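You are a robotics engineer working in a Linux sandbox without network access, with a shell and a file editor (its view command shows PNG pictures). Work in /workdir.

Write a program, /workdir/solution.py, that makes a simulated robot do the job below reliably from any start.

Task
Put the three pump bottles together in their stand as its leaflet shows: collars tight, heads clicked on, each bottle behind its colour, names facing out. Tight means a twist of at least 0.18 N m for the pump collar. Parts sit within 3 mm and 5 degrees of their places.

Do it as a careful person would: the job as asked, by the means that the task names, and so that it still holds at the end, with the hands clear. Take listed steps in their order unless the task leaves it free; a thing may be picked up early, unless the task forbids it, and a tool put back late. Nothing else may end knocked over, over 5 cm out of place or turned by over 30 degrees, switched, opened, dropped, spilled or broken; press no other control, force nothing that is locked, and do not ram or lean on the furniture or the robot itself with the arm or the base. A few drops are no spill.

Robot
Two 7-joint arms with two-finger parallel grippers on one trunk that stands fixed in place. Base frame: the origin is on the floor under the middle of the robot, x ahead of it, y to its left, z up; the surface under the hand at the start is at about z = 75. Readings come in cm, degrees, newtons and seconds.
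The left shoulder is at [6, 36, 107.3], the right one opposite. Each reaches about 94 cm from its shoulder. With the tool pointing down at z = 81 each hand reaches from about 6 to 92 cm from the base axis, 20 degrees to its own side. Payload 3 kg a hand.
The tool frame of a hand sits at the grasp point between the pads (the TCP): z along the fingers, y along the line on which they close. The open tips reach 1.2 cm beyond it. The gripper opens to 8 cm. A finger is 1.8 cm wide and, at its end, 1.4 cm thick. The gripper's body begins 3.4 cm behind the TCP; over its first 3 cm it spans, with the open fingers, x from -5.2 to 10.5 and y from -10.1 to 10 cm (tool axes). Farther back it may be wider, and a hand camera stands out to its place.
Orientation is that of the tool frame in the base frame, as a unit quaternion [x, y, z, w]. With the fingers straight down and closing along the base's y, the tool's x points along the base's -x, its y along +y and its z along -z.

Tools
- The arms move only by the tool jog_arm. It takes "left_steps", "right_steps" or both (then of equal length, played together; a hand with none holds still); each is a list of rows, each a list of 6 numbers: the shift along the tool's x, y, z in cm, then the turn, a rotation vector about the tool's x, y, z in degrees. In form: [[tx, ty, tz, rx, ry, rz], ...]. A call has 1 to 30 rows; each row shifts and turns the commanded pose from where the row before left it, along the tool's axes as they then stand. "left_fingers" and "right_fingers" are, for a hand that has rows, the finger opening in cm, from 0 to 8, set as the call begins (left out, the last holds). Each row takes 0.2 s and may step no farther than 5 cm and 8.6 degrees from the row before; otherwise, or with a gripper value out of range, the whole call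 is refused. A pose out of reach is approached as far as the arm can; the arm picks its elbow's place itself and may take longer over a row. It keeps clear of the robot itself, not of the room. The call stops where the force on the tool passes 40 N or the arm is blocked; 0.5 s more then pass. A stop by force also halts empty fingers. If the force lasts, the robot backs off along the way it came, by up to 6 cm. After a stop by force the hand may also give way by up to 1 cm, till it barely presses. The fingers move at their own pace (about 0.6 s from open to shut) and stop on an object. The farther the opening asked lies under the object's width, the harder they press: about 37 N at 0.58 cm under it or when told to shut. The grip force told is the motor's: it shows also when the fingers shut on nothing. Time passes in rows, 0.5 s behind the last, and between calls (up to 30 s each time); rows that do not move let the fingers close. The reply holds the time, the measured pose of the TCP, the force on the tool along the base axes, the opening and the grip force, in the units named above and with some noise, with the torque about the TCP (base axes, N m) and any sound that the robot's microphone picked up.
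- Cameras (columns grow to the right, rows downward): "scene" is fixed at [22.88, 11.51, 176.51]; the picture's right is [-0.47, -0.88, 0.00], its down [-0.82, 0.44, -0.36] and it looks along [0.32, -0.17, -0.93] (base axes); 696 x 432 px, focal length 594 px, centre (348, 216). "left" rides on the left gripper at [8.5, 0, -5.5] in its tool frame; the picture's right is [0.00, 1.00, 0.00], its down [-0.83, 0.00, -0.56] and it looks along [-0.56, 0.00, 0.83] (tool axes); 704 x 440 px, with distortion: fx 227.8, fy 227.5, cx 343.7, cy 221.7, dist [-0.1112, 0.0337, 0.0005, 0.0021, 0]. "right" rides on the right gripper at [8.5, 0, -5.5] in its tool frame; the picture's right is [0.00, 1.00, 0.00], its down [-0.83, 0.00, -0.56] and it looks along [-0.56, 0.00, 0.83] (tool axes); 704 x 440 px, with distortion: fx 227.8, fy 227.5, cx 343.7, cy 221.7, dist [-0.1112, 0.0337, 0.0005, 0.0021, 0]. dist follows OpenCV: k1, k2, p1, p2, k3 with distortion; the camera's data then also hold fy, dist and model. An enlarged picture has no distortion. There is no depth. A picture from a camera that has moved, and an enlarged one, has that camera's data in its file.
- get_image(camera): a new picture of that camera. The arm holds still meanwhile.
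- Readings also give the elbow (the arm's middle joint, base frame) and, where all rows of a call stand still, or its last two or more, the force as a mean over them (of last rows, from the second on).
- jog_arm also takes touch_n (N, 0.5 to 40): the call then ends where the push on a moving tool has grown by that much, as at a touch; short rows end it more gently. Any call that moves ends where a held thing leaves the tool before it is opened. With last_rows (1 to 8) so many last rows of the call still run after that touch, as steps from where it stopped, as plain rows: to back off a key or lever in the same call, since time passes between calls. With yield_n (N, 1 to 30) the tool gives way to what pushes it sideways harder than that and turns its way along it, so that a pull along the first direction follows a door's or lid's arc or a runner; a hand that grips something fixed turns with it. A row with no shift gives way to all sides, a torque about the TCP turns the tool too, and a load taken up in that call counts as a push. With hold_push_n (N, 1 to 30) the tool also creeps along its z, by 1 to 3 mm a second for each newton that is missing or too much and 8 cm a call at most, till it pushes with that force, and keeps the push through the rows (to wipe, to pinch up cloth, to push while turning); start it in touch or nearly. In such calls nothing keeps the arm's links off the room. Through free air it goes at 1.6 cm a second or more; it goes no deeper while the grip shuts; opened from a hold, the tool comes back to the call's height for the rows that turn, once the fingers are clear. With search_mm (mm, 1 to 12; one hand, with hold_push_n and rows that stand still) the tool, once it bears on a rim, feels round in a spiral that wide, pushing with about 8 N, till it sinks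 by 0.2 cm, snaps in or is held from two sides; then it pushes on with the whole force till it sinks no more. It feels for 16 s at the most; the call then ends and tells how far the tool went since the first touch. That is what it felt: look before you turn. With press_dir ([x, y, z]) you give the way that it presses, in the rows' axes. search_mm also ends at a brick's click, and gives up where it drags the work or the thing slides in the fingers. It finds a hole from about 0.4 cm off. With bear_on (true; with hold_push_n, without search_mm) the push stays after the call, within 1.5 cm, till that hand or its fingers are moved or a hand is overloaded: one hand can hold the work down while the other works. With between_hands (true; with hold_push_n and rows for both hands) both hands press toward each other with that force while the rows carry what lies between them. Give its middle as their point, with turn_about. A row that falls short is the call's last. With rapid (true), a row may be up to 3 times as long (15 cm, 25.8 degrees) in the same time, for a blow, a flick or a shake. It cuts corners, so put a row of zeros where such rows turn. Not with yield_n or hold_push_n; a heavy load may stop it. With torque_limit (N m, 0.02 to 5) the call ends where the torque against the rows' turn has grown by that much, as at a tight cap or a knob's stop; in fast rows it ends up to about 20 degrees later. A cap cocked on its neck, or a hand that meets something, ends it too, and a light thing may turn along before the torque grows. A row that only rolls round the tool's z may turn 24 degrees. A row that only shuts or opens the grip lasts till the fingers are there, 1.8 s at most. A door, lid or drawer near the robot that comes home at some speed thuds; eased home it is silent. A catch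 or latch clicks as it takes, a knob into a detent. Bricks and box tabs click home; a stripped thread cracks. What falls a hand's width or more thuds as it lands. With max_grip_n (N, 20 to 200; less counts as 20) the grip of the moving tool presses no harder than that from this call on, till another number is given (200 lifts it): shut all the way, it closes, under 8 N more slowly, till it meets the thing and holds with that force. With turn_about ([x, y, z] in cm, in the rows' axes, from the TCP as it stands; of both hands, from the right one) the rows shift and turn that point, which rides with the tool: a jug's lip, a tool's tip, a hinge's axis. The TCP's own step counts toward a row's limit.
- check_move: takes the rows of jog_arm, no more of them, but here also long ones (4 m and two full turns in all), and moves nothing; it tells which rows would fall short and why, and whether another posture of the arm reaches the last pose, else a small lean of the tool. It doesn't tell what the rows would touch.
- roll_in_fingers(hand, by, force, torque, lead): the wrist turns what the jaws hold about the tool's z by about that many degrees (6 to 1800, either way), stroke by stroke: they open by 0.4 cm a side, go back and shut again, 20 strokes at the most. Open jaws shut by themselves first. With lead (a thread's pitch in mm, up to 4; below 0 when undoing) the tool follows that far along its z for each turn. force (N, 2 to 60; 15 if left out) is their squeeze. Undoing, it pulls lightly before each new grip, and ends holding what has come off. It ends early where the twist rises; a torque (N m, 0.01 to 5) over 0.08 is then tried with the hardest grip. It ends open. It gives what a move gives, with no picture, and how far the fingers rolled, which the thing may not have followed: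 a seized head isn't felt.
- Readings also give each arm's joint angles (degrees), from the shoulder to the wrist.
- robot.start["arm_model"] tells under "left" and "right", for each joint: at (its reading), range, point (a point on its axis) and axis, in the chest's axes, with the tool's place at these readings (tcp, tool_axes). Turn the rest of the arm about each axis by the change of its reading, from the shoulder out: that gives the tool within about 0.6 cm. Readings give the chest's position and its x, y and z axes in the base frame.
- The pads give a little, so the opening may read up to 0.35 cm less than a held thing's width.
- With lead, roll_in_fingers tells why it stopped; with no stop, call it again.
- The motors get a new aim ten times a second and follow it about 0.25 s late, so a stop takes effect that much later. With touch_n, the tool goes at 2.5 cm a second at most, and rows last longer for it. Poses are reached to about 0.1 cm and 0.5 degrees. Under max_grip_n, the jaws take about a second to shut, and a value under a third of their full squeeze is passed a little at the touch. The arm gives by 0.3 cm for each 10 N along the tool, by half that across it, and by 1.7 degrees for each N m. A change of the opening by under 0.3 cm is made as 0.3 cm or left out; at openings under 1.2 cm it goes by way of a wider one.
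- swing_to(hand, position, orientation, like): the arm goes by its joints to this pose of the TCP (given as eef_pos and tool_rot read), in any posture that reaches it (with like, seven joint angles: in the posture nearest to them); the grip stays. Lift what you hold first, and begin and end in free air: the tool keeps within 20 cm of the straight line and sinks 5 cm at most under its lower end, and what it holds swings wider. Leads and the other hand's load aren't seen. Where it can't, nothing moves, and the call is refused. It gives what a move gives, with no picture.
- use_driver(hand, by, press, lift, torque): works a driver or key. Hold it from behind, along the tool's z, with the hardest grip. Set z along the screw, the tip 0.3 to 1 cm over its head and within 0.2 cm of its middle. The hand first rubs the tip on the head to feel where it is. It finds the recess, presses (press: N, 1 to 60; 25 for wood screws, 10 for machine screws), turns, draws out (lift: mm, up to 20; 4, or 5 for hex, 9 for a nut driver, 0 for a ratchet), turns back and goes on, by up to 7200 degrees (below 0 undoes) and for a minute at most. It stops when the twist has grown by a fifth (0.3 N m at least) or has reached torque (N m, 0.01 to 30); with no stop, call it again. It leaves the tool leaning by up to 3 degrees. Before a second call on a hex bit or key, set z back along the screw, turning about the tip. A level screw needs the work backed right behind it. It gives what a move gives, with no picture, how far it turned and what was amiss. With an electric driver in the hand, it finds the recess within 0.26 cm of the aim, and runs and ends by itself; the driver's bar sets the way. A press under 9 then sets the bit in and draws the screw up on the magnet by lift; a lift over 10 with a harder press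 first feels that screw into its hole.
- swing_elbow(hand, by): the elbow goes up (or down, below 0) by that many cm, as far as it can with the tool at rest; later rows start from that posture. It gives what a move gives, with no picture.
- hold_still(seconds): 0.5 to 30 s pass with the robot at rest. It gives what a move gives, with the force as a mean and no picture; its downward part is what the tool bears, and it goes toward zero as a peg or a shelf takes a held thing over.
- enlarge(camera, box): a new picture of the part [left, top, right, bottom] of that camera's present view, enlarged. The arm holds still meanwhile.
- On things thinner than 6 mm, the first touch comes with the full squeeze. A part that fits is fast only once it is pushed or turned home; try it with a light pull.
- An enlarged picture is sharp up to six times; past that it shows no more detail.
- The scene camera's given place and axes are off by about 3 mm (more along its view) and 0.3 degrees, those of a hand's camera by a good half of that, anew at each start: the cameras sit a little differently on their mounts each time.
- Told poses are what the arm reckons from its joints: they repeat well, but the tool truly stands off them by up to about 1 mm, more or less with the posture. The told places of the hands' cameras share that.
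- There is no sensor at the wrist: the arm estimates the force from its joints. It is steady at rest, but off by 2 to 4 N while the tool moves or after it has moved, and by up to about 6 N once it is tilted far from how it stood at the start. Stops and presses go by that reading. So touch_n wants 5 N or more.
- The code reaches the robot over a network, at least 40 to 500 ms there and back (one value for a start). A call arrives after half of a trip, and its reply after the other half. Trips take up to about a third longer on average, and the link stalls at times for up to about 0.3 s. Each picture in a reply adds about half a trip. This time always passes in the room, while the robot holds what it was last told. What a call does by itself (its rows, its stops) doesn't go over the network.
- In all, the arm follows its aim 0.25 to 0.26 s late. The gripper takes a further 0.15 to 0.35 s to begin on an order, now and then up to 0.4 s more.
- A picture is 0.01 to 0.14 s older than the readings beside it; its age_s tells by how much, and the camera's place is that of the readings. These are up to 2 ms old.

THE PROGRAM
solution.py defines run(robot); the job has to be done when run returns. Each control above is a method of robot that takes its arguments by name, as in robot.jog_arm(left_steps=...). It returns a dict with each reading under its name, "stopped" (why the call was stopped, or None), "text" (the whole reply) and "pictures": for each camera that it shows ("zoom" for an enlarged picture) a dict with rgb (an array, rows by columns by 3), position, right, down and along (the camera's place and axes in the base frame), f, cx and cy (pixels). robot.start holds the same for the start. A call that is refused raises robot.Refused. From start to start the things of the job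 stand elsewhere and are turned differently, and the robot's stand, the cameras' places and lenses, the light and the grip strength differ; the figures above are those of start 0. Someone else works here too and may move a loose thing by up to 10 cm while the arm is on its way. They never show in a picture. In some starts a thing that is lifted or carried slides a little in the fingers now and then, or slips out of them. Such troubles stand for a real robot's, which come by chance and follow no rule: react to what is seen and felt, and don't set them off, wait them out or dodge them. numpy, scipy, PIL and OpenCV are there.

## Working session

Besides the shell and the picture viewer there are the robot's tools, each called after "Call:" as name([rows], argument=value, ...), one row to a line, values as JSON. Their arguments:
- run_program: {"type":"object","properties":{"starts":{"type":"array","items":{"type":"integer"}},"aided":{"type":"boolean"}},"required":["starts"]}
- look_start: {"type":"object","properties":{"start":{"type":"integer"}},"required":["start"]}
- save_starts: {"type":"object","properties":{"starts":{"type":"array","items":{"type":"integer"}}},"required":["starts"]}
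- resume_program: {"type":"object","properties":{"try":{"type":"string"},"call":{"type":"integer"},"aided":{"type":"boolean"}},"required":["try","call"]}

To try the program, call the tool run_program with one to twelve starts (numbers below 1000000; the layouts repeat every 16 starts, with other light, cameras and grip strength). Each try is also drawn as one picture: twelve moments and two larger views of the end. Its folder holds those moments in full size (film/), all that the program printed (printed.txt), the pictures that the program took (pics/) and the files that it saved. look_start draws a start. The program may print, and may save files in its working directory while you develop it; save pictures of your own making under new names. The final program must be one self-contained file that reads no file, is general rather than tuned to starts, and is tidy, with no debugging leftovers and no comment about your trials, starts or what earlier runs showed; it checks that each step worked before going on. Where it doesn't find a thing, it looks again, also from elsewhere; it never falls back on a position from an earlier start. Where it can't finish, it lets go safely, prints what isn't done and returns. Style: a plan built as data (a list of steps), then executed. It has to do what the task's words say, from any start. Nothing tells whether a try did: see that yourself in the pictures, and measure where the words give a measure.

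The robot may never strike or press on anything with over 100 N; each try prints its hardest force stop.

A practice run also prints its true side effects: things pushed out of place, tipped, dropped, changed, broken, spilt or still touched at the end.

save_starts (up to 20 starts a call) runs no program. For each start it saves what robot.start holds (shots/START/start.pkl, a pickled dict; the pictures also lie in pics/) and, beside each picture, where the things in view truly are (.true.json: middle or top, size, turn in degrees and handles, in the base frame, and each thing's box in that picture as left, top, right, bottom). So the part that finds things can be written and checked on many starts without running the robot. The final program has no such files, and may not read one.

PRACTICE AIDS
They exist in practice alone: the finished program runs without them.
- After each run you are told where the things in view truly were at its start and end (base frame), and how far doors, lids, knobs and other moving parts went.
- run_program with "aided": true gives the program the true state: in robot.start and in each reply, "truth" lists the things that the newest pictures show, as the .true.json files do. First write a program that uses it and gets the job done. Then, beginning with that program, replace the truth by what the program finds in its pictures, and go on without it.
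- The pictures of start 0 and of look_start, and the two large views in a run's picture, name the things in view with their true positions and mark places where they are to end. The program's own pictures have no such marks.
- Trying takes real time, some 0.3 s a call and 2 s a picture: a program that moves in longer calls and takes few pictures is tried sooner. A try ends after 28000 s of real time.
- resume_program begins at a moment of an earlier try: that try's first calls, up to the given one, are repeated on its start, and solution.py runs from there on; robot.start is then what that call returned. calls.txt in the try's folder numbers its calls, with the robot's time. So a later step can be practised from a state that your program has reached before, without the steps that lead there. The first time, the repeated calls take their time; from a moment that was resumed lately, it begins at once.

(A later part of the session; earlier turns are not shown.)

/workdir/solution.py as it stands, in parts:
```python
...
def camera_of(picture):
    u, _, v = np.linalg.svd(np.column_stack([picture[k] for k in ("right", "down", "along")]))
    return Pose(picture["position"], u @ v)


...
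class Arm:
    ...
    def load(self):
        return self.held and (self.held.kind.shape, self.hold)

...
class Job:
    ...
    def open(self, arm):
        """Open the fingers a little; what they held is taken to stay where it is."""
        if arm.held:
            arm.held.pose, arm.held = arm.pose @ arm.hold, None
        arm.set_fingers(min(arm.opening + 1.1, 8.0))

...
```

View /workdir/v/a.png

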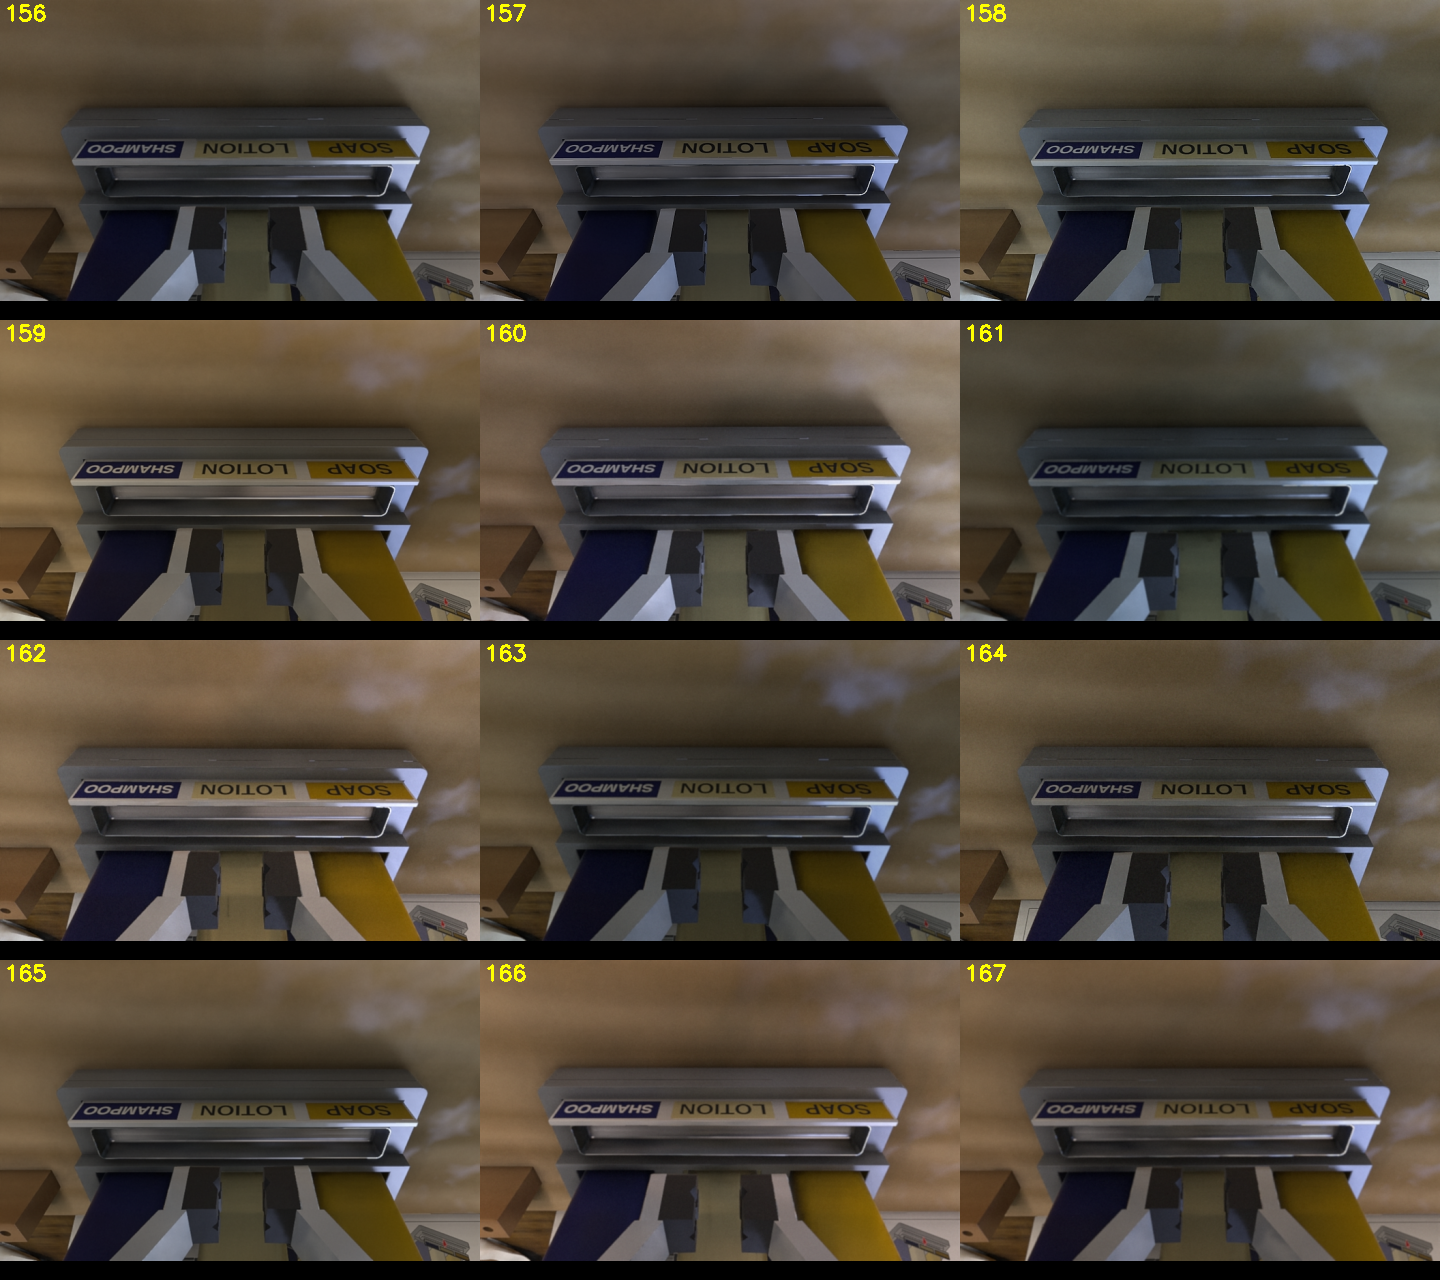

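```bash
cd /workdir && cat > /tmp/heads.py <<'EOF'
import glob,cv2,numpy as np,re,json
rows=[]
mid={156:(58.7,-4),157:(58.7,-4),158:(63.7,1),159:(58.7,-4),160:(63.8,-8.9),161:(73.6,-9),162:(58.7,-4),163:(63.7,-4),164:(73.7,-14),165:(58.7,1),166:(73.7,1),167:(58.7,1)}
ims=[]
for d in sorted(glob.glob('/workdir/runs/037_*')+glob.glob('/workdir/runs/038_*')):
    n=int(d[-3:]); ps=sorted(glob.glob(d+'/pics/*.json'),key=lambda p:int(re.search(r'/(\d+)_',p[len(d):])[1]))
    for dy in (7.4,0,-7.4):
        P=np.array([mid[n][0]-1,mid[n][1]+dy,93.0]); got=None
        for p in ps[::-1]:
            j=json.load(open(p)); 
            if 'position' not in j: continue
            v=P-np.array(j['position']); z=v@np.array(j['along'])
            if z<3 or np.linalg.norm(v)>22: continue
            im=None
            u=j['cx']+j['f']*(v@np.array(j['right']))/z; w=j['cy']+j['f']*(v@np.array(j['down']))/z
            im=cv2.imread(p[:-4]+'png'); H,W=im.shape[:2]
            if abs(u-W/2)<W*0.22 and abs(w-H/2)<H*0.3: got=im; break
        c=np.zeros((150,240,3),np.uint8)
        if got is not None: c=cv2.convertScaleAbs(cv2.resize(got,(240,150),interpolation=cv2.INTER_AREA),alpha=1.5)
        cv2.putText(c,str(n),(4,16),0,0.5,(0,255,255),1); ims.append(c)
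cv2.imwrite('/workdir/v/a.png',np.vstack([np.hstack(ims[i:i+6]) for i in range(0,len(ims),6)]))
EOF
python3 /tmp/heads.py; cat runs/038_start158/pics/970_zoom.json | head -c 600; grep -n "def screw" -A14 solution.py; grep -n "def press" -A16 solution.py
```

```text
{"position": [54.93, 0.91, 104.02], "right": [-0.0065, 1.0, 0.001], "down": [0.8231, 0.0048, 0.5678], "along": [0.5678, 0.0045, -0.8232], "f": 497.6, "cx": 364.8, "cy": 74.7, "age_s": 0.024}1041:    def screw(self, degrees):
1042-        """Turn what stands between the fingers down its thread, and bring the hand back. Tells whether it met a stop."""
1043-        before = self.joints[6]
1044-        stop = self.read(self.robot.roll_in_fingers(hand=self.side, by=degrees, force=25, torque=0.28, lead=3))
1045-        self.aim, back = self.pose, self.sign * (before - self.joints[6])
1046-        self.go(*(self.pose.turned(Z, share * back) for share in (1 / 3, 2 / 3, 1)))
1047-        return bool(stop)
1048-
1049-    def set_fingers(self, opening):
1050-        self.go(self.aim, fingers=opening)
1051-
1052-    # ---- looking
1053-
1054-    def enlarge(self, box):
1055-        picture = self.robot.enlarge(camera=self.side, box=[round(v) for v in box])["pictures"]["zoom"]
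1016:    def press(self, stride, most):
1017-        """Push straight down stride by stride, up to a force. Yields the force after each stride."""
1018-        start, idle = self.pose, self.force[2]
1019-        for _ in range(30):
1020-            pose = self.aim.shifted(0.5 * (start.p - self.pose.p) * (1, 1, 0) - stride * Z)
1021-            self.jog([pose] * 3, 1.0)
1022-            yield self.force[2] - idle
1023-            if self.force[2] - idle > most:
1024-                return
1025-
1026-    def ease(self):
1027-        """Stop pushing, but stay."""
1028-        self.jog([raised(self.pose, -0.05)], 0.3)
1029-
1030-    @property
1031-    def wandered(self):
1032-        """Whether the elbow or the wrist has drifted far from its usual posture."""
```

View /workdir/v/a.png

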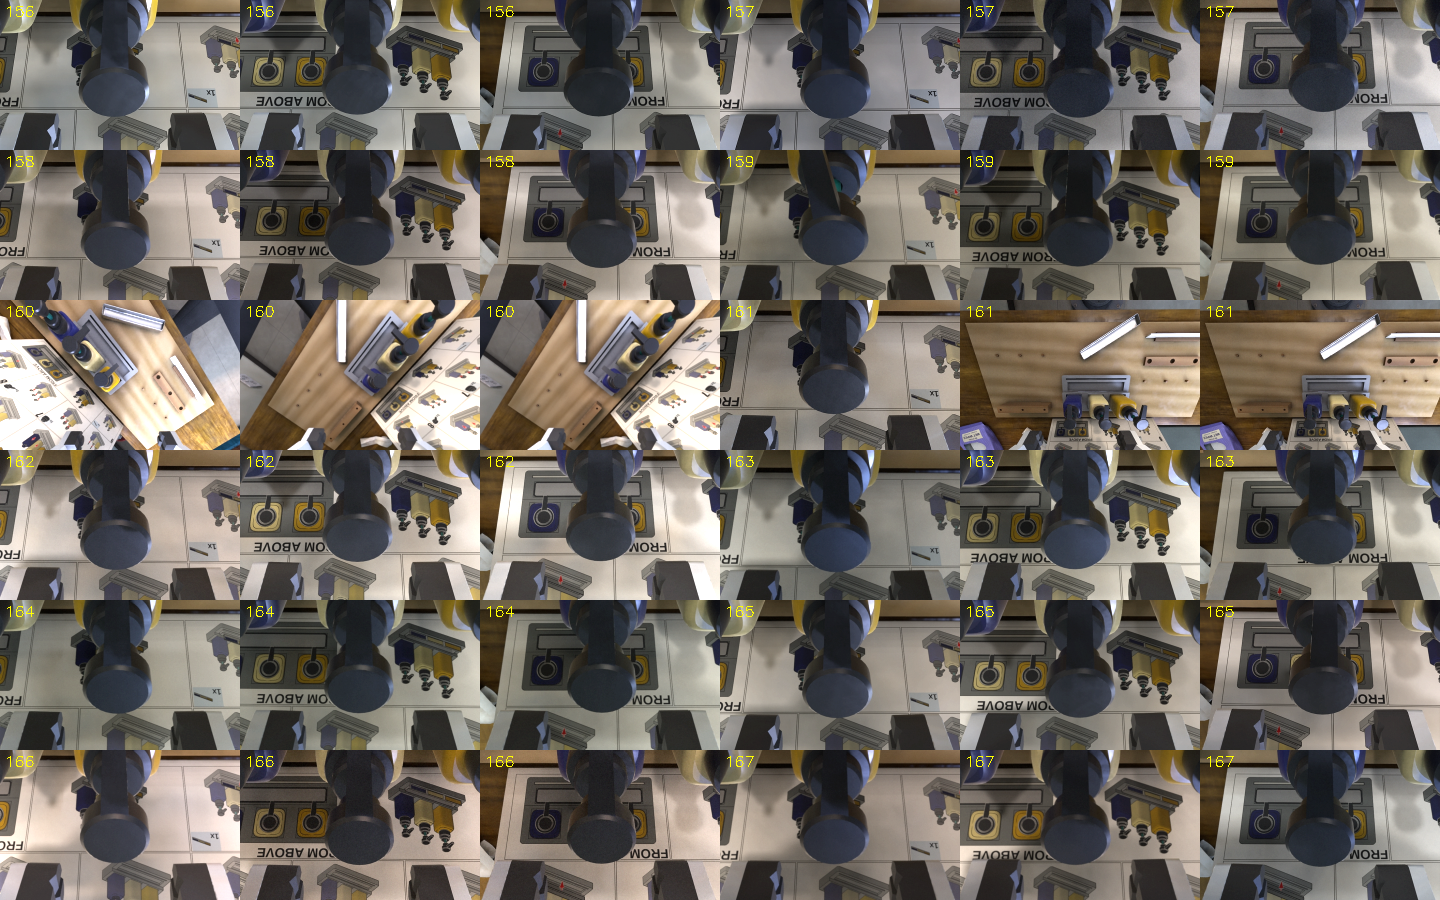

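```bash
cd /workdir && cat > /tmp/h159.py <<'EOF'
import glob,cv2,numpy as np,re,json
d='/workdir/runs/038_start159'
ps=sorted(glob.glob(d+'/pics/*.json'),key=lambda p:int(re.search(r'/(\d+)_',p[len(d):])[1]))
P=np.array([57.7,3.4,93.0]); ims=[]
for p in ps[-90:]:
    j=json.load(open(p)); v=P-np.array(j['position']); z=v@np.array(j['along'])
    if z<3 or np.linalg.norm(v)>30: continue
    u=j['cx']+j['f']*(v@np.array(j['right']))/z; w=j['cy']+j['f']*(v@np.array(j['down']))/z
    im=cv2.imread(p[:-4]+'png'); H,W=im.shape[:2]
    if 0<u<W and 0<w<H:
        print(p.split('/')[-1],j['position'],j['right'])
        c=cv2.convertScaleAbs(cv2.resize(im,(440,275),interpolation=cv2.INTER_AREA),alpha=1.5); cv2.putText(c,p.split('/')[-1],(4,16),0,0.5,(0,255,255),1); ims.append(c)
ims=ims[-12:]
while len(ims)%3: ims.append(ims[0]*0)
cv2.imwrite('/workdir/v/a.png',np.vstack([np.hstack(ims[i:i+3]) for i in range(0,len(ims),3)]))
EOF
python3 /tmp/h159.py
```

```text
682_zoom.json [55.99, 2.47, 105.66] [-0.2617, 0.9652, 0.0012]
686_zoom.json [50.28, 0.9, 104.18] [-0.2618, 0.9651, 0.0014]
687_zoom.json [50.28, 0.89, 104.18] [-0.2618, 0.9651, 0.0014]
737_zoom.json [55.93, 3.27, 100.74] [-0.0015, 1.0, 0.0028]
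740_zoom.json [49.93, 3.32, 99.18] [-0.0011, 1.0, 0.0031]
770_zoom.json [50.14, -3.97, 104.21] [0.0015, 1.0, -0.0028]
918_zoom.json [56.01, 3.52, 105.44] [0.0062, 1.0, -0.0016]
922_zoom.json [50.02, 3.51, 103.9] [0.006, 1.0, -0.0015]
923_zoom.json [50.02, 3.51, 103.91] [0.006, 1.0, -0.0015]
952_zoom.json [56.02, 3.42, 104.28] [0.0038, 1.0, 0.0014]
955_zoom.json [50.08, 3.37, 102.79] [0.0036, 1.0, 0.0014]
985_zoom.json [67.15, -4.08, 104.0] [-0.0102, -0.9999, 0.0006]
1227_zoom.json [51.03, 10.1, 96.53] [-1.0, 0.0005, -0.0089]
```

View /workdir/v/a.png

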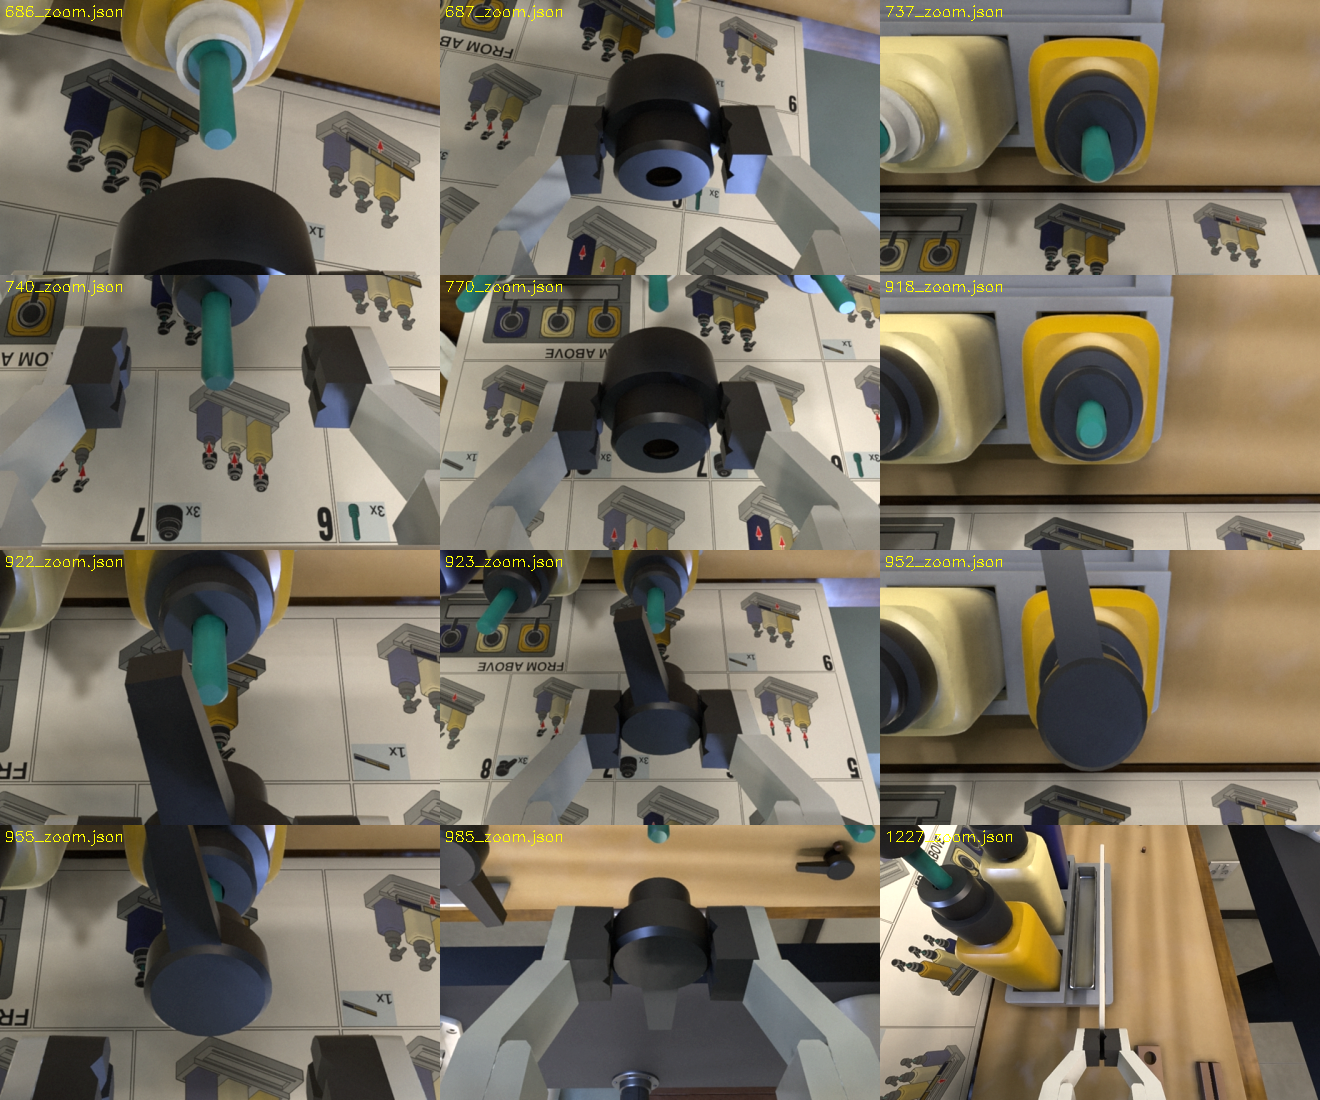

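View /workdir/runs/038_start159/film.png

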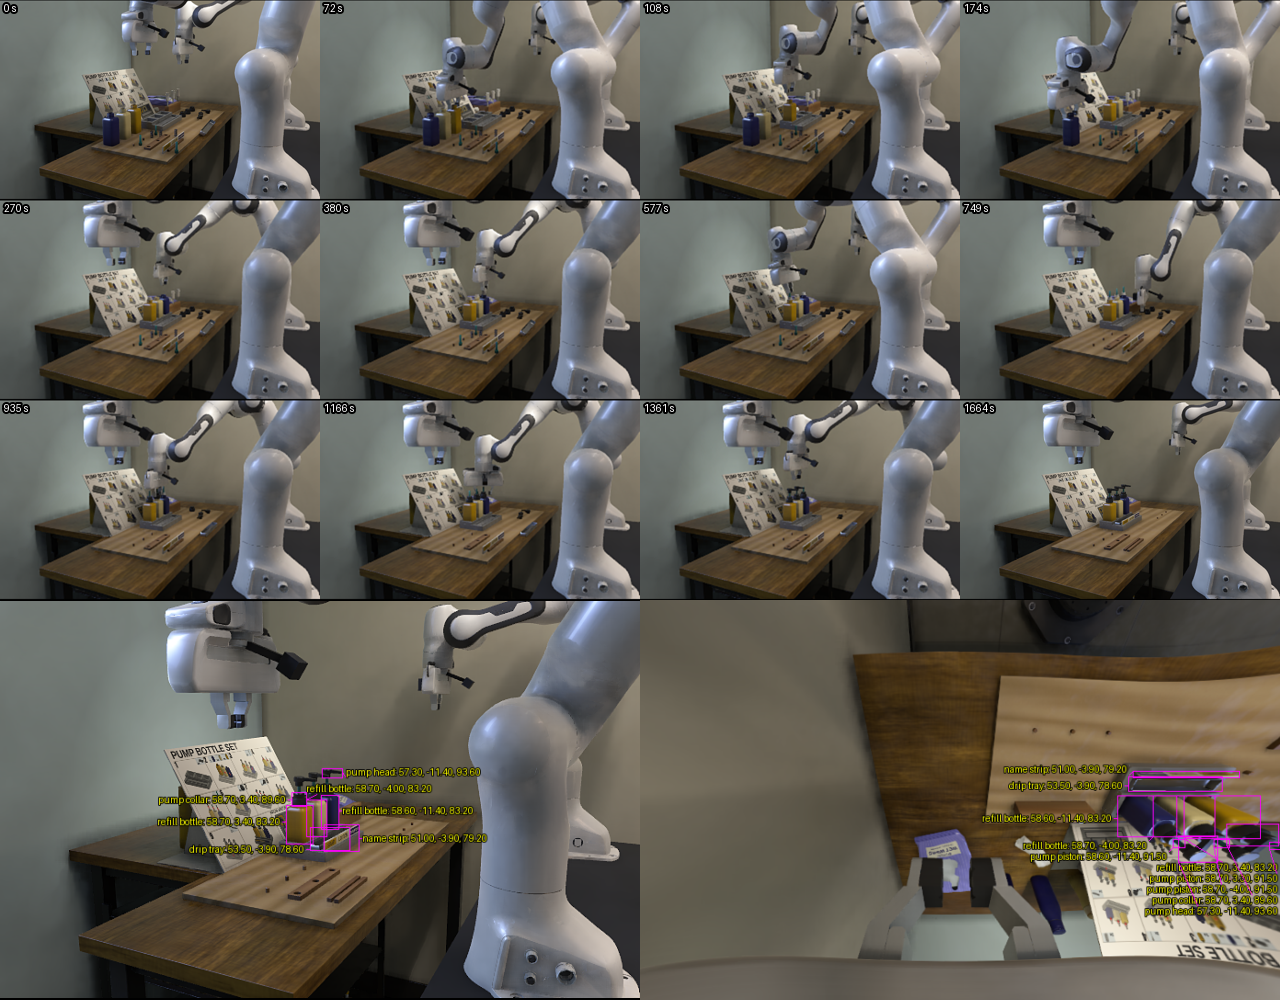

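```bash
cd /workdir && cat src/30_vision.py
```

```text
# ---------------------------------------------------------------- pictures and model fitting

# An enlarged picture draws things a little smaller than its stated focal length says.
FOCAL_SCALE = 0.994


def camera_of(picture):
    u, _, v = np.linalg.svd(np.column_stack([picture[k] for k in ("right", "down", "along")]))
    return Pose(picture["position"], u @ v)


class View:
    """An undistorted picture with its camera's pose; `screens` are the bodies that block the sight."""

    def __init__(self, picture, camera, screens=()):
        self.rgb = np.asarray(picture["rgb"], np.float32)
        self.camera = camera
        self.f = FOCAL_SCALE * picture["f"]
        self.centre = np.array([picture["cx"], picture["cy"]], float) - 0.5
        self.size = np.array(self.rgb.shape[1::-1])
        self.screens = list(screens)
        self._smooth, self._tensor = {}, {}

    def behind(self, bodies):
        view = copy.copy(self)
        view.screens = self.screens + list(bodies)
        return view

    def project(self, points):
        local = (np.asarray(points, float) - self.camera.p) @ self.camera.R
        return local[..., :2] / np.maximum(local[..., 2:], 0.5) * self.f + self.centre

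    def scale(self, point):
        """Pixels per cm at a point."""
        return self.f / max((point - self.camera.p) @ self.camera.R[:, 2], 1.0)

    def shows(self, points, border=3):
        pixels = self.project(points)
        seen = np.all((pixels >= border) & (pixels <= self.size - 1 - border), axis=-1)
        seen &= (points - self.camera.p) @ self.camera.R[:, 2] > 1
        for shape, pose in self.screens:
            back = pose.inverse()
            seen &= ~shape.hides(back(points), back(self.camera.p))
        return seen

    def smooth(self, blur):
        if blur not in self._smooth:
            self._smooth[blur] = cv2.GaussianBlur(self.rgb, (0, 0), blur)
        return self._smooth[blur]

    def colours(self, pixels, blur=1.0):
        image, where = self.smooth(blur), np.moveaxis(np.asarray(pixels)[..., ::-1], -1, 0)
        return np.stack([map_coordinates(image[..., c], where, order=1, mode="nearest") for c in range(3)], axis=-1)

    def tensor(self, blur):
        """Per pixel, the three terms that give the squared relative contrast in any direction."""
        if blur not in self._tensor:
            image = self.smooth(blur)
            level = (image.mean(axis=2, keepdims=True) + 25) * 8 / math.hypot(blur, 1)
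            gx, gy = (cv2.Sobel(image, cv2.CV_32F, *d) / level for d in ((1, 0), (0, 1)))
            self._tensor[blur] = np.stack([(gx * gx).mean(2), (gx * gy).mean(2), (gy * gy).mean(2)], axis=-1)
        return self._tensor[blur]

    def mask(self, bodies):
        mask = np.zeros(self.size[::-1], np.uint8)
        for points in (pose(solid.points) for shape, pose in bodies for solid in shape.solids):
            points = points[(points - self.camera.p) @ self.camera.R[:, 2] > 0.5]
            if len(points) > 2:
                cv2.fillConvexPoly(mask, cv2.convexHull((self.project(points) * 16).round().astype(np.int32)), 1, shift=4)
        return mask

    @cached_property
    def tints(self):
        """Per pixel: lightness, blueness and greenness."""
        red, green, blue = np.moveaxis(np.log(self.smooth(1.0) + 4), -1, 0)
        return np.dstack([(red + green + blue) / 3, blue - red, green - (red + blue) / 2])

    def sample(self, image, points):
        """The values of an image at the pixels of points; NaN outside the picture."""
        columns, rows = np.moveaxis(self.project(points).round().astype(int), -1, 0)
        inside = (columns >= 0) & (columns < self.size[0]) & (rows >= 0) & (rows < self.size[1])
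        values = image[rows * inside, columns * inside]
        values[~inside] = np.nan
        return values


@dataclass
class Edges:
    """Sample points on the edges of a shape that a view should show."""
    local: np.ndarray
    pixels: np.ndarray
    normals: np.ndarray
    outline: np.ndarray


def edges_of(shape, pose, view, spacing=6.0):
    spacing = max(spacing / view.scale(pose(shape.middle)), shape.radius / 90)
    lines = list(shape.marks)
    for solid in shape.solids + shape.holes:
        lines += [np.vstack([solid.rings[k], solid.rings[k][:1]]) for k in solid.creases]
    for solid in shape.solids:
        hull = cv2.convexHull(view.project(pose(solid.points)).astype(np.float32), returnPoints=False)[:, 0]
        stretch = []
        for a, b in zip(hull, np.roll(hull, -1)):
            if solid.ring_of[a] != solid.ring_of[b] or solid.ring_of[a] not in solid.creases:
                stretch += [b] if stretch else [a, b]
            elif stretch:
                lines.append(solid.points[stretch])
                stretch = []
        if stretch:
            lines.append(solid.points[stretch])
    local, directions = (np.vstack(part) for part in zip(*(along(line, spacing) for line in lines)))
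    keep = view.shows(pose(local)) & ~shape.hides(local, pose.inverse()(view.camera.p))
    local, directions = local[keep], directions[keep]
    pixels = view.project(pose(local))
    tangents = unit(view.project(pose(local + 0.01 * directions)) - pixels)
    normals = tangents[:, ::-1] * (1, -1)
    mask = view.mask([(shape, pose)])
    ahead, behind = (mask[tuple((pixels + s * normals).round().astype(int).clip(0, view.size - 1).T[::-1])] for s in (2.5, -2.5))
    normals[ahead > behind] *= -1
    return Edges(local, pixels, normals, ahead != behind)


def contrast(view, pixels, normals, blur):
    """How clearly, from 0 to 1, the picture has an edge of the given direction at each pixel."""
    columns, rows = (np.clip(pixels[..., k].round().astype(int), 0, view.size[k] - 1) for k in (0, 1))
    xx, xy, yy = np.moveaxis(view.tensor(blur)[rows, columns], -1, 0)
    nx, ny = normals[..., 0], normals[..., 1]
    across = np.maximum(xx * nx * nx + 2 * xy * nx * ny + yy * ny * ny, 0)
    strength = np.maximum(np.sqrt(across) - 1.5 * np.sqrt(np.maximum(xx + yy - across, 0)), 0)
    return strength / (strength + 0.04)


def edge_scores(shape, pose, shifts, views, blur):
    """The edge support of a pose after each of many small shifts."""
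    total, weight = np.zeros(len(shifts)), 1e-6
    for view in views:
        edges = edges_of(shape, pose, view, spacing=3.0 * blur)
        every = len(edges.local) // 200 + 1
        weights = np.where(edges.outline[::every], 1.0, 0.6)
        pixels = view.project(pose(edges.local[::every]) + shifts[:, None])
        total += contrast(view, pixels, edges.normals[::every], blur) @ weights
        weight += weights.sum()
    return total / weight


def find_edges(view, edges, reach):
    """Along each normal, the offset in pixels of the most likely edge, and its clarity."""
    blur = 1.0 if reach < 7 else 2.0
    steps = np.arange(-math.ceil(reach) - 2, math.ceil(reach) + 3.0)
    tangents = edges.normals[:, ::-1] * (1, -1)
    line = edges.pixels[:, None] + steps[:, None] * edges.normals[:, None]
    profile = np.mean([view.colours(line + s * tangents[:, None], blur) for s in (-1.5, 0, 1.5)], axis=0)
    slope = np.sqrt(((profile[:, 2:] - profile[:, :-2]) ** 2).mean(axis=2)) / 2
    left, middle, right = slope[:, :-2], slope[:, 1:-1], slope[:, 2:]
    peaks = np.where((middle >= left) & (middle > right), middle, 0)
    best = (peaks * np.exp(-(steps[2:-2] / reach) ** 2)).argmax(axis=1)
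    a, b, c, peak = (part[np.arange(len(best)), best] for part in (left, middle, right, peaks))
    offsets = steps[2:-2][best] + np.clip(0.5 * (a - c) / np.minimum(a - 2 * b + c, -1e-6), -0.5, 0.5)
    strength = np.maximum(peak * math.hypot(blur, 1) - 0.8, 0) / (profile.mean(axis=(1, 2)) + 25)
    return offsets, strength / (strength + 0.04)


def twisted(pose, twist, frame):
    """The pose shifted (cm) and turned (degrees) along the axes of a frame, about its origin."""
    return pose.turned(frame.R @ twist[3:], np.linalg.norm(twist[3:]), frame.p).shifted(frame.R @ twist[:3])


def edge_slopes(view, points, normals, frame):
    """Pixels that edge points move along their normals for each cm and degree of a twist."""
    local = (points - view.camera.p) @ view.camera.R
    depth = local[:, 2:]
    pull = np.hstack([normals, -(normals * local[:, :2]).sum(axis=1, keepdims=True) / depth]) * view.f / depth
    pull = pull @ view.camera.R.T
    return np.hstack([pull @ frame.R, np.radians(np.cross(points - frame.p, pull)) @ frame.R])


def refine(shape, pose, views, spread, frame=None, reaches=(8, 5, 3, 2.5, 2.5)):
    """Fit a pose to the edges in views; `spread` tells how far it may be off in the six ways of `frame`.

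    A seventh unknown lets the whole outline swell a little, so that this isn't taken for a change of distance.
    """
    frame = frame or Pose(pose(shape.middle), pose.R)
    stiffness = np.diag(1 / np.maximum([*spread, 0.015], 1e-4) ** 2)
    start, twist = pose, np.zeros(7)
    for reach in reaches:
        slopes, offsets, clarity = [], [], []
        for view in views:
            edges = edges_of(shape, pose, view)
            if len(edges.local):
                offset, clear = find_edges(view, edges, reach)
                swell = edges.outline * view.scale(pose(shape.middle))
                slopes.append(np.column_stack([edge_slopes(view, pose(edges.local), edges.normals, frame), swell]))
                offsets.append(offset - swell * twist[6])
                clarity.append(clear)
        if not slopes:
            break
        slopes, offsets, clarity = np.vstack(slopes), np.concatenate(offsets), np.concatenate(clarity)
        step = np.zeros(7)
        for _ in range(4):
            weights = 0.2 * clarity / (1 + ((offsets - slopes @ step) / (0.35 * reach)) ** 2)
            weighted = slopes.T * weights
            step = np.linalg.solve(weighted @ slopes + stiffness, weighted @ offsets - stiffness @ twist)
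        twist += step
        pose = twisted(start, twist[:6], frame)
    return pose


def support(shape, pose, views):
    """The share of a shape's edges (of its outline, mostly) that the views bear out."""
    total, weight = 0.0, 1e-6
    for view in views:
        edges = edges_of(shape, pose, view)
        if len(edges.local):
            slack = max(1.0, 0.03 * view.scale(pose(shape.middle)))
            clear = np.max([contrast(view, edges.pixels + s * slack * edges.normals, edges.normals, 1.0)
                            for s in (-1, -0.5, 0, 0.5, 1)], axis=0)
            weights = np.where(edges.outline, 1.0, 0.4)
            total += np.clip(clear / 0.5, 0, 1) @ weights
            weight += weights.sum()
    return total / weight


def locate(shape, poses, views, reach, spread, tries=1, axes=np.eye(3)):
    """Fit a shape near one of some poses, each of which may be off by `reach` cm along three axes; `spread` goes by these too.

    With several tries, the first pose as it stands is tried as well.
    """
    scale = max(view.scale(poses[0](shape.middle)) for view in views)
    blur = float(np.clip(round(max(reach) * scale / 12), 1, 4))
    step = max(1.3 * blur / scale, max(reach) / 15)
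    shifts = step * np.array(list(product(*(range(-round(r / step), round(r / step) + 1) for r in reach)))) @ axes.T
    scores = np.array([edge_scores(shape, pose, shifts, views, blur) for pose in poses])
    scores *= 1 - 0.1 * np.linalg.norm(shifts, axis=1) / max(reach)
    fits = [refine(shape, poses[0], views, spread, Pose(poses[0](shape.middle), axes), (5, 4, 3, 2.5))] if tries > 1 else []
    for _ in range(tries):
        which, shift = np.unravel_index(scores.argmax(), scores.shape)
        start = poses[which].shifted(shifts[shift])
        fits.append(refine(shape, start, views, spread, Pose(start(shape.middle), axes), (3 + 3 * blur, 3 + blur, 3, 2.5)))
        scores[which, np.linalg.norm(shifts - shifts[shift], axis=1) < 0.22] = 0
    return max(fits, key=lambda pose: support(shape, pose, views)) if tries > 1 else fits[0]
```

```bash
cd /workdir && cat src/40_kinds.py; grep -n "HEAD" -B1 -A8 src/20_models.py | head -80; ls dev; cat dev/rec.py | head -120
```

```text
# ---------------------------------------------------------------- the kinds of parts

# Lightness, blueness and greenness against the board's wood: means, then spreads.
PAINTS = {"board": ((0.0, 0.0, 0.0), (0.35, 0.08, 0.022)),
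          "shade": ((-0.6, 0.03, 0.0), (0.3, 0.13, 0.035)),
          "table": ((-0.4, -0.4, 0.08), (0.4, 0.2, 0.06)),
          "holder": ((-0.1, 0.0, -0.08), (0.35, 0.12, 0.03)),
          "dark": ((-0.9, 0.45, -0.08), (0.4, 0.2, 0.05)),
          "steel": ((-0.72, 0.57, -0.11), (0.3, 0.15, 0.03)),
          "grey": ((-0.1, 0.45, -0.07), (0.35, 0.13, 0.03)),
          "white": ((0.7, 0.42, -0.06), (0.35, 0.13, 0.03)),
          "amber": ((-0.5, -1.35, 0.56), (0.35, 0.45, 0.2)),
          "cream": ((0.05, -0.08, 0.085), (0.35, 0.11, 0.028)),
          "blue": ((-0.8, 0.65, -0.29), (0.4, 0.3, 0.09)),
          "teal": ((-0.4, 1.0, 0.28), (0.4, 0.3, 0.12))}

DOWN = np.diag([-1.0, 1.0, -1.0])


def hand_at(place, yaw=0.0, tilt=0.0):
    """A tool pose: fingers down and camera toward the robot, then tilted (camera up) and turned."""
    return Pose(place, turn(Z, yaw) @ DOWN @ turn(Y, tilt))


@dataclass(frozen=True, eq=False)
class Grip:
    """A tool pose in a part's frame. Grips that cost 3 or more serve only to stand a fallen part up."""
    tool: Pose
    width: float
    cost: float
    flush: bool = False     # whether the fingertips have to touch what the part lies on

    def fits(self, opening):
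        return max(self.width - 0.45, 0.07) < opening < self.width + 0.3


def grips_across(width, level, spins=(0,), tilts=(0,), cost=0.0):
    """Grips across a part's axis that bring the lowest corner of the fingers down to a level."""
    grips = []
    for spin, tilt in product(spins, tilts):
        lean = math.radians(tilt)
        corner = 0.65 * abs(math.cos(lean)) + 0.9 * abs(math.sin(lean))
        for back in (0.0, 0.3, 0.6, 0.75) if tilt else (0.0,):
            pads = hand_at((0, 0, level + corner), spin, tilt) @ Pose((0, 0, -0.6))
            aside = turn(Z, spin) @ X * math.copysign(back, tilt)
            grips.append(Grip(pads.shifted(aside), width, cost + abs(tilt) / 30 + back))
    return grips


def grips_on_ends(length, cost):
    """Grips on the two ends of a thin rod."""
    return [Grip(Pose((-0.85, aside, length / 2), np.column_stack([end * Y, end * Z, X])), length, cost + abs(aside))
            for end in (1, -1) for aside in (0, 0.5, -0.5)]


def grips_on_edges(height, away, flush=False):
    """Grips on the top and bottom of a long part that lies on its side, with the TCP so far away from its middle."""
    return [Grip(Pose((side * away, y, height / 2), np.column_stack([-spin * side * Y, spin * Z, -side * X])),
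                 height, 6 + abs(y) / 4, flush)
            for side, spin, y in product((1, -1), (1, -1), (0, 3.5, -3.5))]


def grips_on_wall(width, x, z, tilts, palm):
    """Grips on a long wall near its ends, with the hand leaning out so that its body begins at y = `palm`."""
    return [Grip(hand_at((x, end * (palm - turn(X, tilt)[1] @ (0, -1.9, -3.4)), z), 90 * end, tilt), width, abs(tilt - tilts[0]) / 10)
            for end in (1, -1) for tilt in tilts]


@dataclass(frozen=True, eq=False)
class Kind:
    """`period` is the turn about its axis after which it is the same; `rests` are the ways it can lie on a flat top."""
    name: str
    shape: Shape
    paints: tuple
    period: float
    rests: tuple
    grips: tuple = ()
    leans: tuple = ()       # further ways it may be found, propped on something
    stands: bool = True     # whether it can stand upright by itself
    crisp: bool = True      # whether its ends are sharp enough to show how it has swung in the fingers

    @property
    def round(self):
        return self.period < 30

    @property
    def long(self):
        return self.shape.radius > 8

    def likenesses(self, pose):
        return [pose @ Pose(R=turn(Z, spin)) for spin in np.arange(0, 360, self.period)]

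    def nearest_rest(self, pose):
        """The way to lie on a flat top that is nearest to a pose, and the angle between the two."""
        R, up = min(((like.R, like.R @ rest[2]) for like in self.likenesses(pose) for rest in self.rests),
                    key=lambda pair: round(angle_between(pair[1], Z), 3))
        return swing(up, Z) @ R, angle_between(up, Z)


def tipped(axis, *angles):
    return tuple(turn(axis, angle) for angle in angles)


SLANTS = (0, 15, -15, 30, -30, 45, -45, 55, -55)
ALL_ROUND = tuple(range(-165, 181, 15))
SIDEWAYS = (60, 75, 90, 105, -75, -90, -105)
BOTTLE_GRIPS = (*grips_across(2.72, 11.05, range(0, 90, 15), SLANTS[:5]), *grips_across(5.2, 7.5, tilts=ALL_ROUND, cost=3))

STAND_KIND = Kind("stand", STAND, ("grey", "white"), 360, tipped(Y, 0))
AMBER, CREAM, BLUE = (Kind(f"{paint} bottle", BOTTLE, (paint,), 90, tipped(Y, 0, 90), BOTTLE_GRIPS)
                      for paint in ("amber", "cream", "blue"))
CHAMBER_KIND = Kind("chamber", CHAMBER, ("white", "grey"), 15, tipped(Y, 0, 85),
                    (*grips_across(1.95, 11.75, tilts=SLANTS), *grips_across(1.95, 9.2, tilts=ALL_ROUND, cost=3),
                     *grips_across(0.6, 5.0, tilts=SIDEWAYS, cost=4), *grips_across(0.6, 1.5, tilts=SIDEWAYS, cost=4)),
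                    tipped(Y, 30, 60), stands=False)
SPRING_KIND = Kind("spring", SPRING, ("dark", "steel", "grey"), 15, tipped(Y, 0, 90),
                   (*grips_across(1.24, 1.75, tilts=(*SLANTS, 63)), *grips_across(1.24, 0.7, tilts=ALL_ROUND, cost=3),
                    *grips_across(1.24, 1.6, tilts=SIDEWAYS, cost=5), *grips_across(1.24, -0.4, tilts=SIDEWAYS, cost=5),
                    *grips_on_ends(3.0, cost=10)),
                   tipped(Y, 30, 60), crisp=False)
PISTON_KIND = Kind("piston", PISTON, ("teal",), 15, tipped(Y, 0, 95, 180),
                   (*grips_across(0.8, 2.5, tilts=(*SLANTS, 63)), *grips_across(1.38, 0.1, tilts=ALL_ROUND, cost=3)), tipped(Y, 30, 60))
COLLAR_KIND = Kind("collar", COLLAR, ("dark", "steel", "grey"), 15, tipped(Y, 0, 90, 180),
                   (*grips_across(3.5, 1.1), *grips_across(3.5, 0.3, tilts=ALL_ROUND, cost=3),
                    *grips_across(2.64, 1.85, tilts=SLANTS, cost=3.5)))
HEAD_KIND = Kind("head", HEAD, ("dark", "steel", "grey"), 360, tipped(Y, 0, 180),
                 (*grips_across(2.6, 0.85, (0, 180)), *grips_across(2.6, 0.85, (30, -30, 150, -150), cost=0.5),
                  *grips_across(2.6, 0.6, tilts=ALL_ROUND, cost=3)), tipped(Y, -20) + tipped(X, 90, -90))
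TRAY_KIND = Kind("drip tray", TRAY, ("white", "grey", "steel"), 180, tipped(Y, 0, 90),
                 (*grips_on_wall(0.3, -1.25, 2.48, (55, 52, 57), 10.42), Grip(hand_at((0, 0, 1.7), 90), 2.8, 3),
                  *(Grip(grip.tool.shifted(9.35 * Y), 0.3, grip.cost) for grip in grips_across(0.3, 0.7, (0, 180), SLANTS[:5], cost=3.5)),
                  *grips_on_edges(1.7, 0.6)),
                 tipped(Y, 25))
STRIP_KIND = Kind("name strip", STRIP, ("white", "grey", "amber", "cream", "blue"), 360, tipped(Y, 0, 90, -90),
                  (*grips_on_wall(0.4, 0, 3.5, (50, 45, 55), 10.7), *grips_on_edges(2.8, 1.25, flush=True)), stands=False)
KIT = (STAND_KIND, AMBER, BLUE, CREAM, TRAY_KIND, STRIP_KIND,
       *3 * [CHAMBER_KIND], *3 * [PISTON_KIND], *3 * [COLLAR_KIND], *3 * [HEAD_KIND], *3 * [SPRING_KIND])
46-               [lathe((0.47, 2.4), (0.47, 2.8), creases=[1]), lathe((1.42, 0), (1.42, 1.4), creases=[0])])
47:HEAD = Shape([lathe((0.875, 0), (0.875, 1.1), creases=[]), lathe((1.3, 1.1), (1.3, 1.95), (1.15, 2.1), creases=[0, 2]),
48-              Solid(upright_face(-1.1, 0.5, 1.15, 2.0), upright_face(-4.0, 0.35, 1.2, 1.75), creases=[1])])
49-TRAY = Shape([box(-1.4, 1.4, -9.5, 9.5, 0, 1.7, r=0.45, creases=[1])], [box(-1.28, 1.28, -9.38, 9.38, 0.2, 1.7, creases=[])])
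50-STRIP = Shape([box(-0.2, 0.2, -10, 10, 0, 2.8)])
51-
52-
53-# The hand, in its tool frame.
54-@lru_cache(maxsize=None)
55-def fingers_at(opening):
b_strip.py
calls.py
cases.py
checks.py
drops.py
ed.py
ends.py
holds.py
ik.py
lag.py
lint.py
longs.py
mk_resume.py
old
pitch.py
pitch2.py
pitch3.py
rec.py
scene.py
slides.py
slips.py
sum.py
t_fall.py
t_fall2.py
t_names.py
t_offer.py
t_plan.py
t_reloc.py
t_s2.py
t_search.py
t_search2.py
t_strip.py
t_stuck.py
t_tray.py
tools.py
ts.sh
x_drop.py
x_empty.py
x_long.py
x_res.py
x_survey.py
x_tray.py


# ---- development harness (not part of the final program)
import pickle as _pickle, sys as _sys, time as _time, traceback as _tb
class _Rec:
    def __init__(s,robot):
        s._r=robot; s.start=robot.start; s.Refused=robot.Refused; s._f=open('replies.pkl','wb'); s.n=0; s.truth=robot.start.get('truth'); s._dump('start',{},robot.start)
    def _dump(s,name,kw,r):
        q=dict(r); q['pictures']={k:{a:b for a,b in v.items() if a!='rgb'} for k,v in r.get('pictures',{}).items()}
        _pickle.dump((name,kw,q),s._f); s._f.flush()
    def __getattr__(s,name):
        def call(**kw):
            r=getattr(s._r,name)(**kw); s.n+=1; s._dump(name,kw,r); _STATE['n']=s.n; _STATE['t']=r.get('time_s',_STATE['t'])
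            if r.get('truth') is not None: _STATE['truth']=r['truth']
            if name=='enlarge': _STATE['pic']+=1
            return r
        return call
_STATE=dict(n=0,t=0,truth=[],pic=0)
_LOG=None
def trace(*a):
    global _LOG
    if _LOG is None: _LOG=open('log.txt','w',buffering=1)
    np.set_printoptions(precision=2,suppress=True,linewidth=200,legacy='1.25')
    print(f"[{_STATE['n']} p{_STATE['pic']} {_STATE['t']:.0f}s]",*[f'{x:.2f}' if isinstance(x,float) else (f'<{x.p} yaw {x.yaw:.1f} lean {x.lean:.1f}>' if isinstance(x,Pose) else x) for x in a],file=_LOG)
_run=run
def run(robot):
    t=_time.process_time()
    try: _run(_Rec(robot))
    except Exception:
        trace(_tb.format_exc()); raise
    trace('cpu',_time.process_time()-t)
_NAMES={'amber bottle':'refill bottle','cream bottle':'refill bottle','blue bottle':'refill bottle','drip tray':'drip tray','name strip':'name strip'}
def compare(kind,pose):
    c=pose(kind.shape.middle); tt=[t for t in _STATE['truth'] or [] if t['name']==_NAMES.get(kind.name,'pump '+kind.name)]
    if not tt: return ''
    t=min(tt,key=lambda t:np.linalg.norm(c-t['centre'])); e=c-t['centre']
    return f"[vs truth {e.round(2)} yaw {t['yaw']+90:.0f} tilt {t['tilt']}]" if np.linalg.norm(e)<3 else ''
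def sketch(views,items,label):
    ims=[]
    for v in views[-2:]:
        im=np.clip(v.rgb[...,::-1]*min(2.5,130/v.rgb.mean()),0,255).astype(np.uint8).copy()
        for shape,pose in items:
            e=edges_of(shape,pose,v,9)
            for p,o in zip(e.pixels,e.outline): cv2.circle(im,tuple((p*16).round().astype(int)),22,(0,0,255) if o else (0,255,0),-1,cv2.LINE_AA,4)
        ims.append(cv2.resize(im,(704,440)))
    _STATE['k']=_STATE.get('k',0)+1
    cv2.imwrite(f"k{_STATE['k']:03d}_p{_STATE['pic']}_{label.replace(' ','_')}.jpg",np.hstack(ims),[1,80])
_view_init=View.__init__
def _vi(s,picture,camera,screens=()):
    _view_init(s,picture,camera,screens); s.index=picture.get('index',_STATE['pic'])
View.__init__=_vi
def _shape_id(sh):
    for k,v in globals().items():
        if v is sh and k.isupper(): return k
    for k,v in enumerate(FIXTURES):
        if v is sh: return f'FIXTURES[{k}]'
    return f'fingers_at({2*sh.solids[0].points[:,1].min():.1f})'
def _P(p): return None if p is None else (p.p.copy(),p.R.copy())
def _B(bs): return [(_shape_id(s),_P(p)) for s,p in bs]
def _V(vs): return [dict(index=v.index,camera=_P(v.camera),screens=_B(v.screens)) for v in vs]
_CASES=[]
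def _case(**k):
    if not _CASES: _CASES.append(open('cases.pkl','wb'))
    k['truth']=_STATE['truth']; k['n']=_STATE['n']; _pickle.dump(k,_CASES[0]); _CASES[0].flush()
_relocate=Job.relocate
def _rl(s,thing,views,**kw):
    _case(what='relocate',kind=thing.kind.name,pose=_P(thing.pose),views=_V(views),others=_B(s.bench.bodies([thing])+s.bench.fixtures()),kw=kw,caller=_sys._getframe(1).f_code.co_name)
    return _relocate(s,thing,views,**kw)
Job.relocate=_rl
_refit=Job.refit_hold
def _rf(s,arm,view,**k):
    _case(what='hold',kind=arm.held.kind.name,hold=_P(arm.hold),nominal=_P(s.way_back.grasp.hold),tool=_P(arm.pose),mount=_P(arm.mount),views=_V(view),opening=arm.opening,own=True)
    return _refit(s,arm,view,**k)
Job.refit_hold=_rf
_SF=[]
def _state(job,tag):
    b=job.bench
    if not _SF: _SF.append(open('states.pkl','wb'))
    _pickle.dump(dict(tag=tag,n=_STATE['n'],board=_P(b.board),things=[_P(t.pose) for t in b.things],placed={PLAN.index(k):b.things.index(t) for k,t in b.placed.items()},
        arms=[(_P(a.aim),a.opening,a.joints) for a in job.arms]),_SF[0]); _SF[0].flush()
_do=Job.do
def _do2(s,step):
    _state(s,('do',PLAN.index(step)))
    try: return _do(s,step)
    except Trouble as t:
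        _state(s,('trouble',PLAN.index(step),str(t))); raise
Job.do=_do2
```

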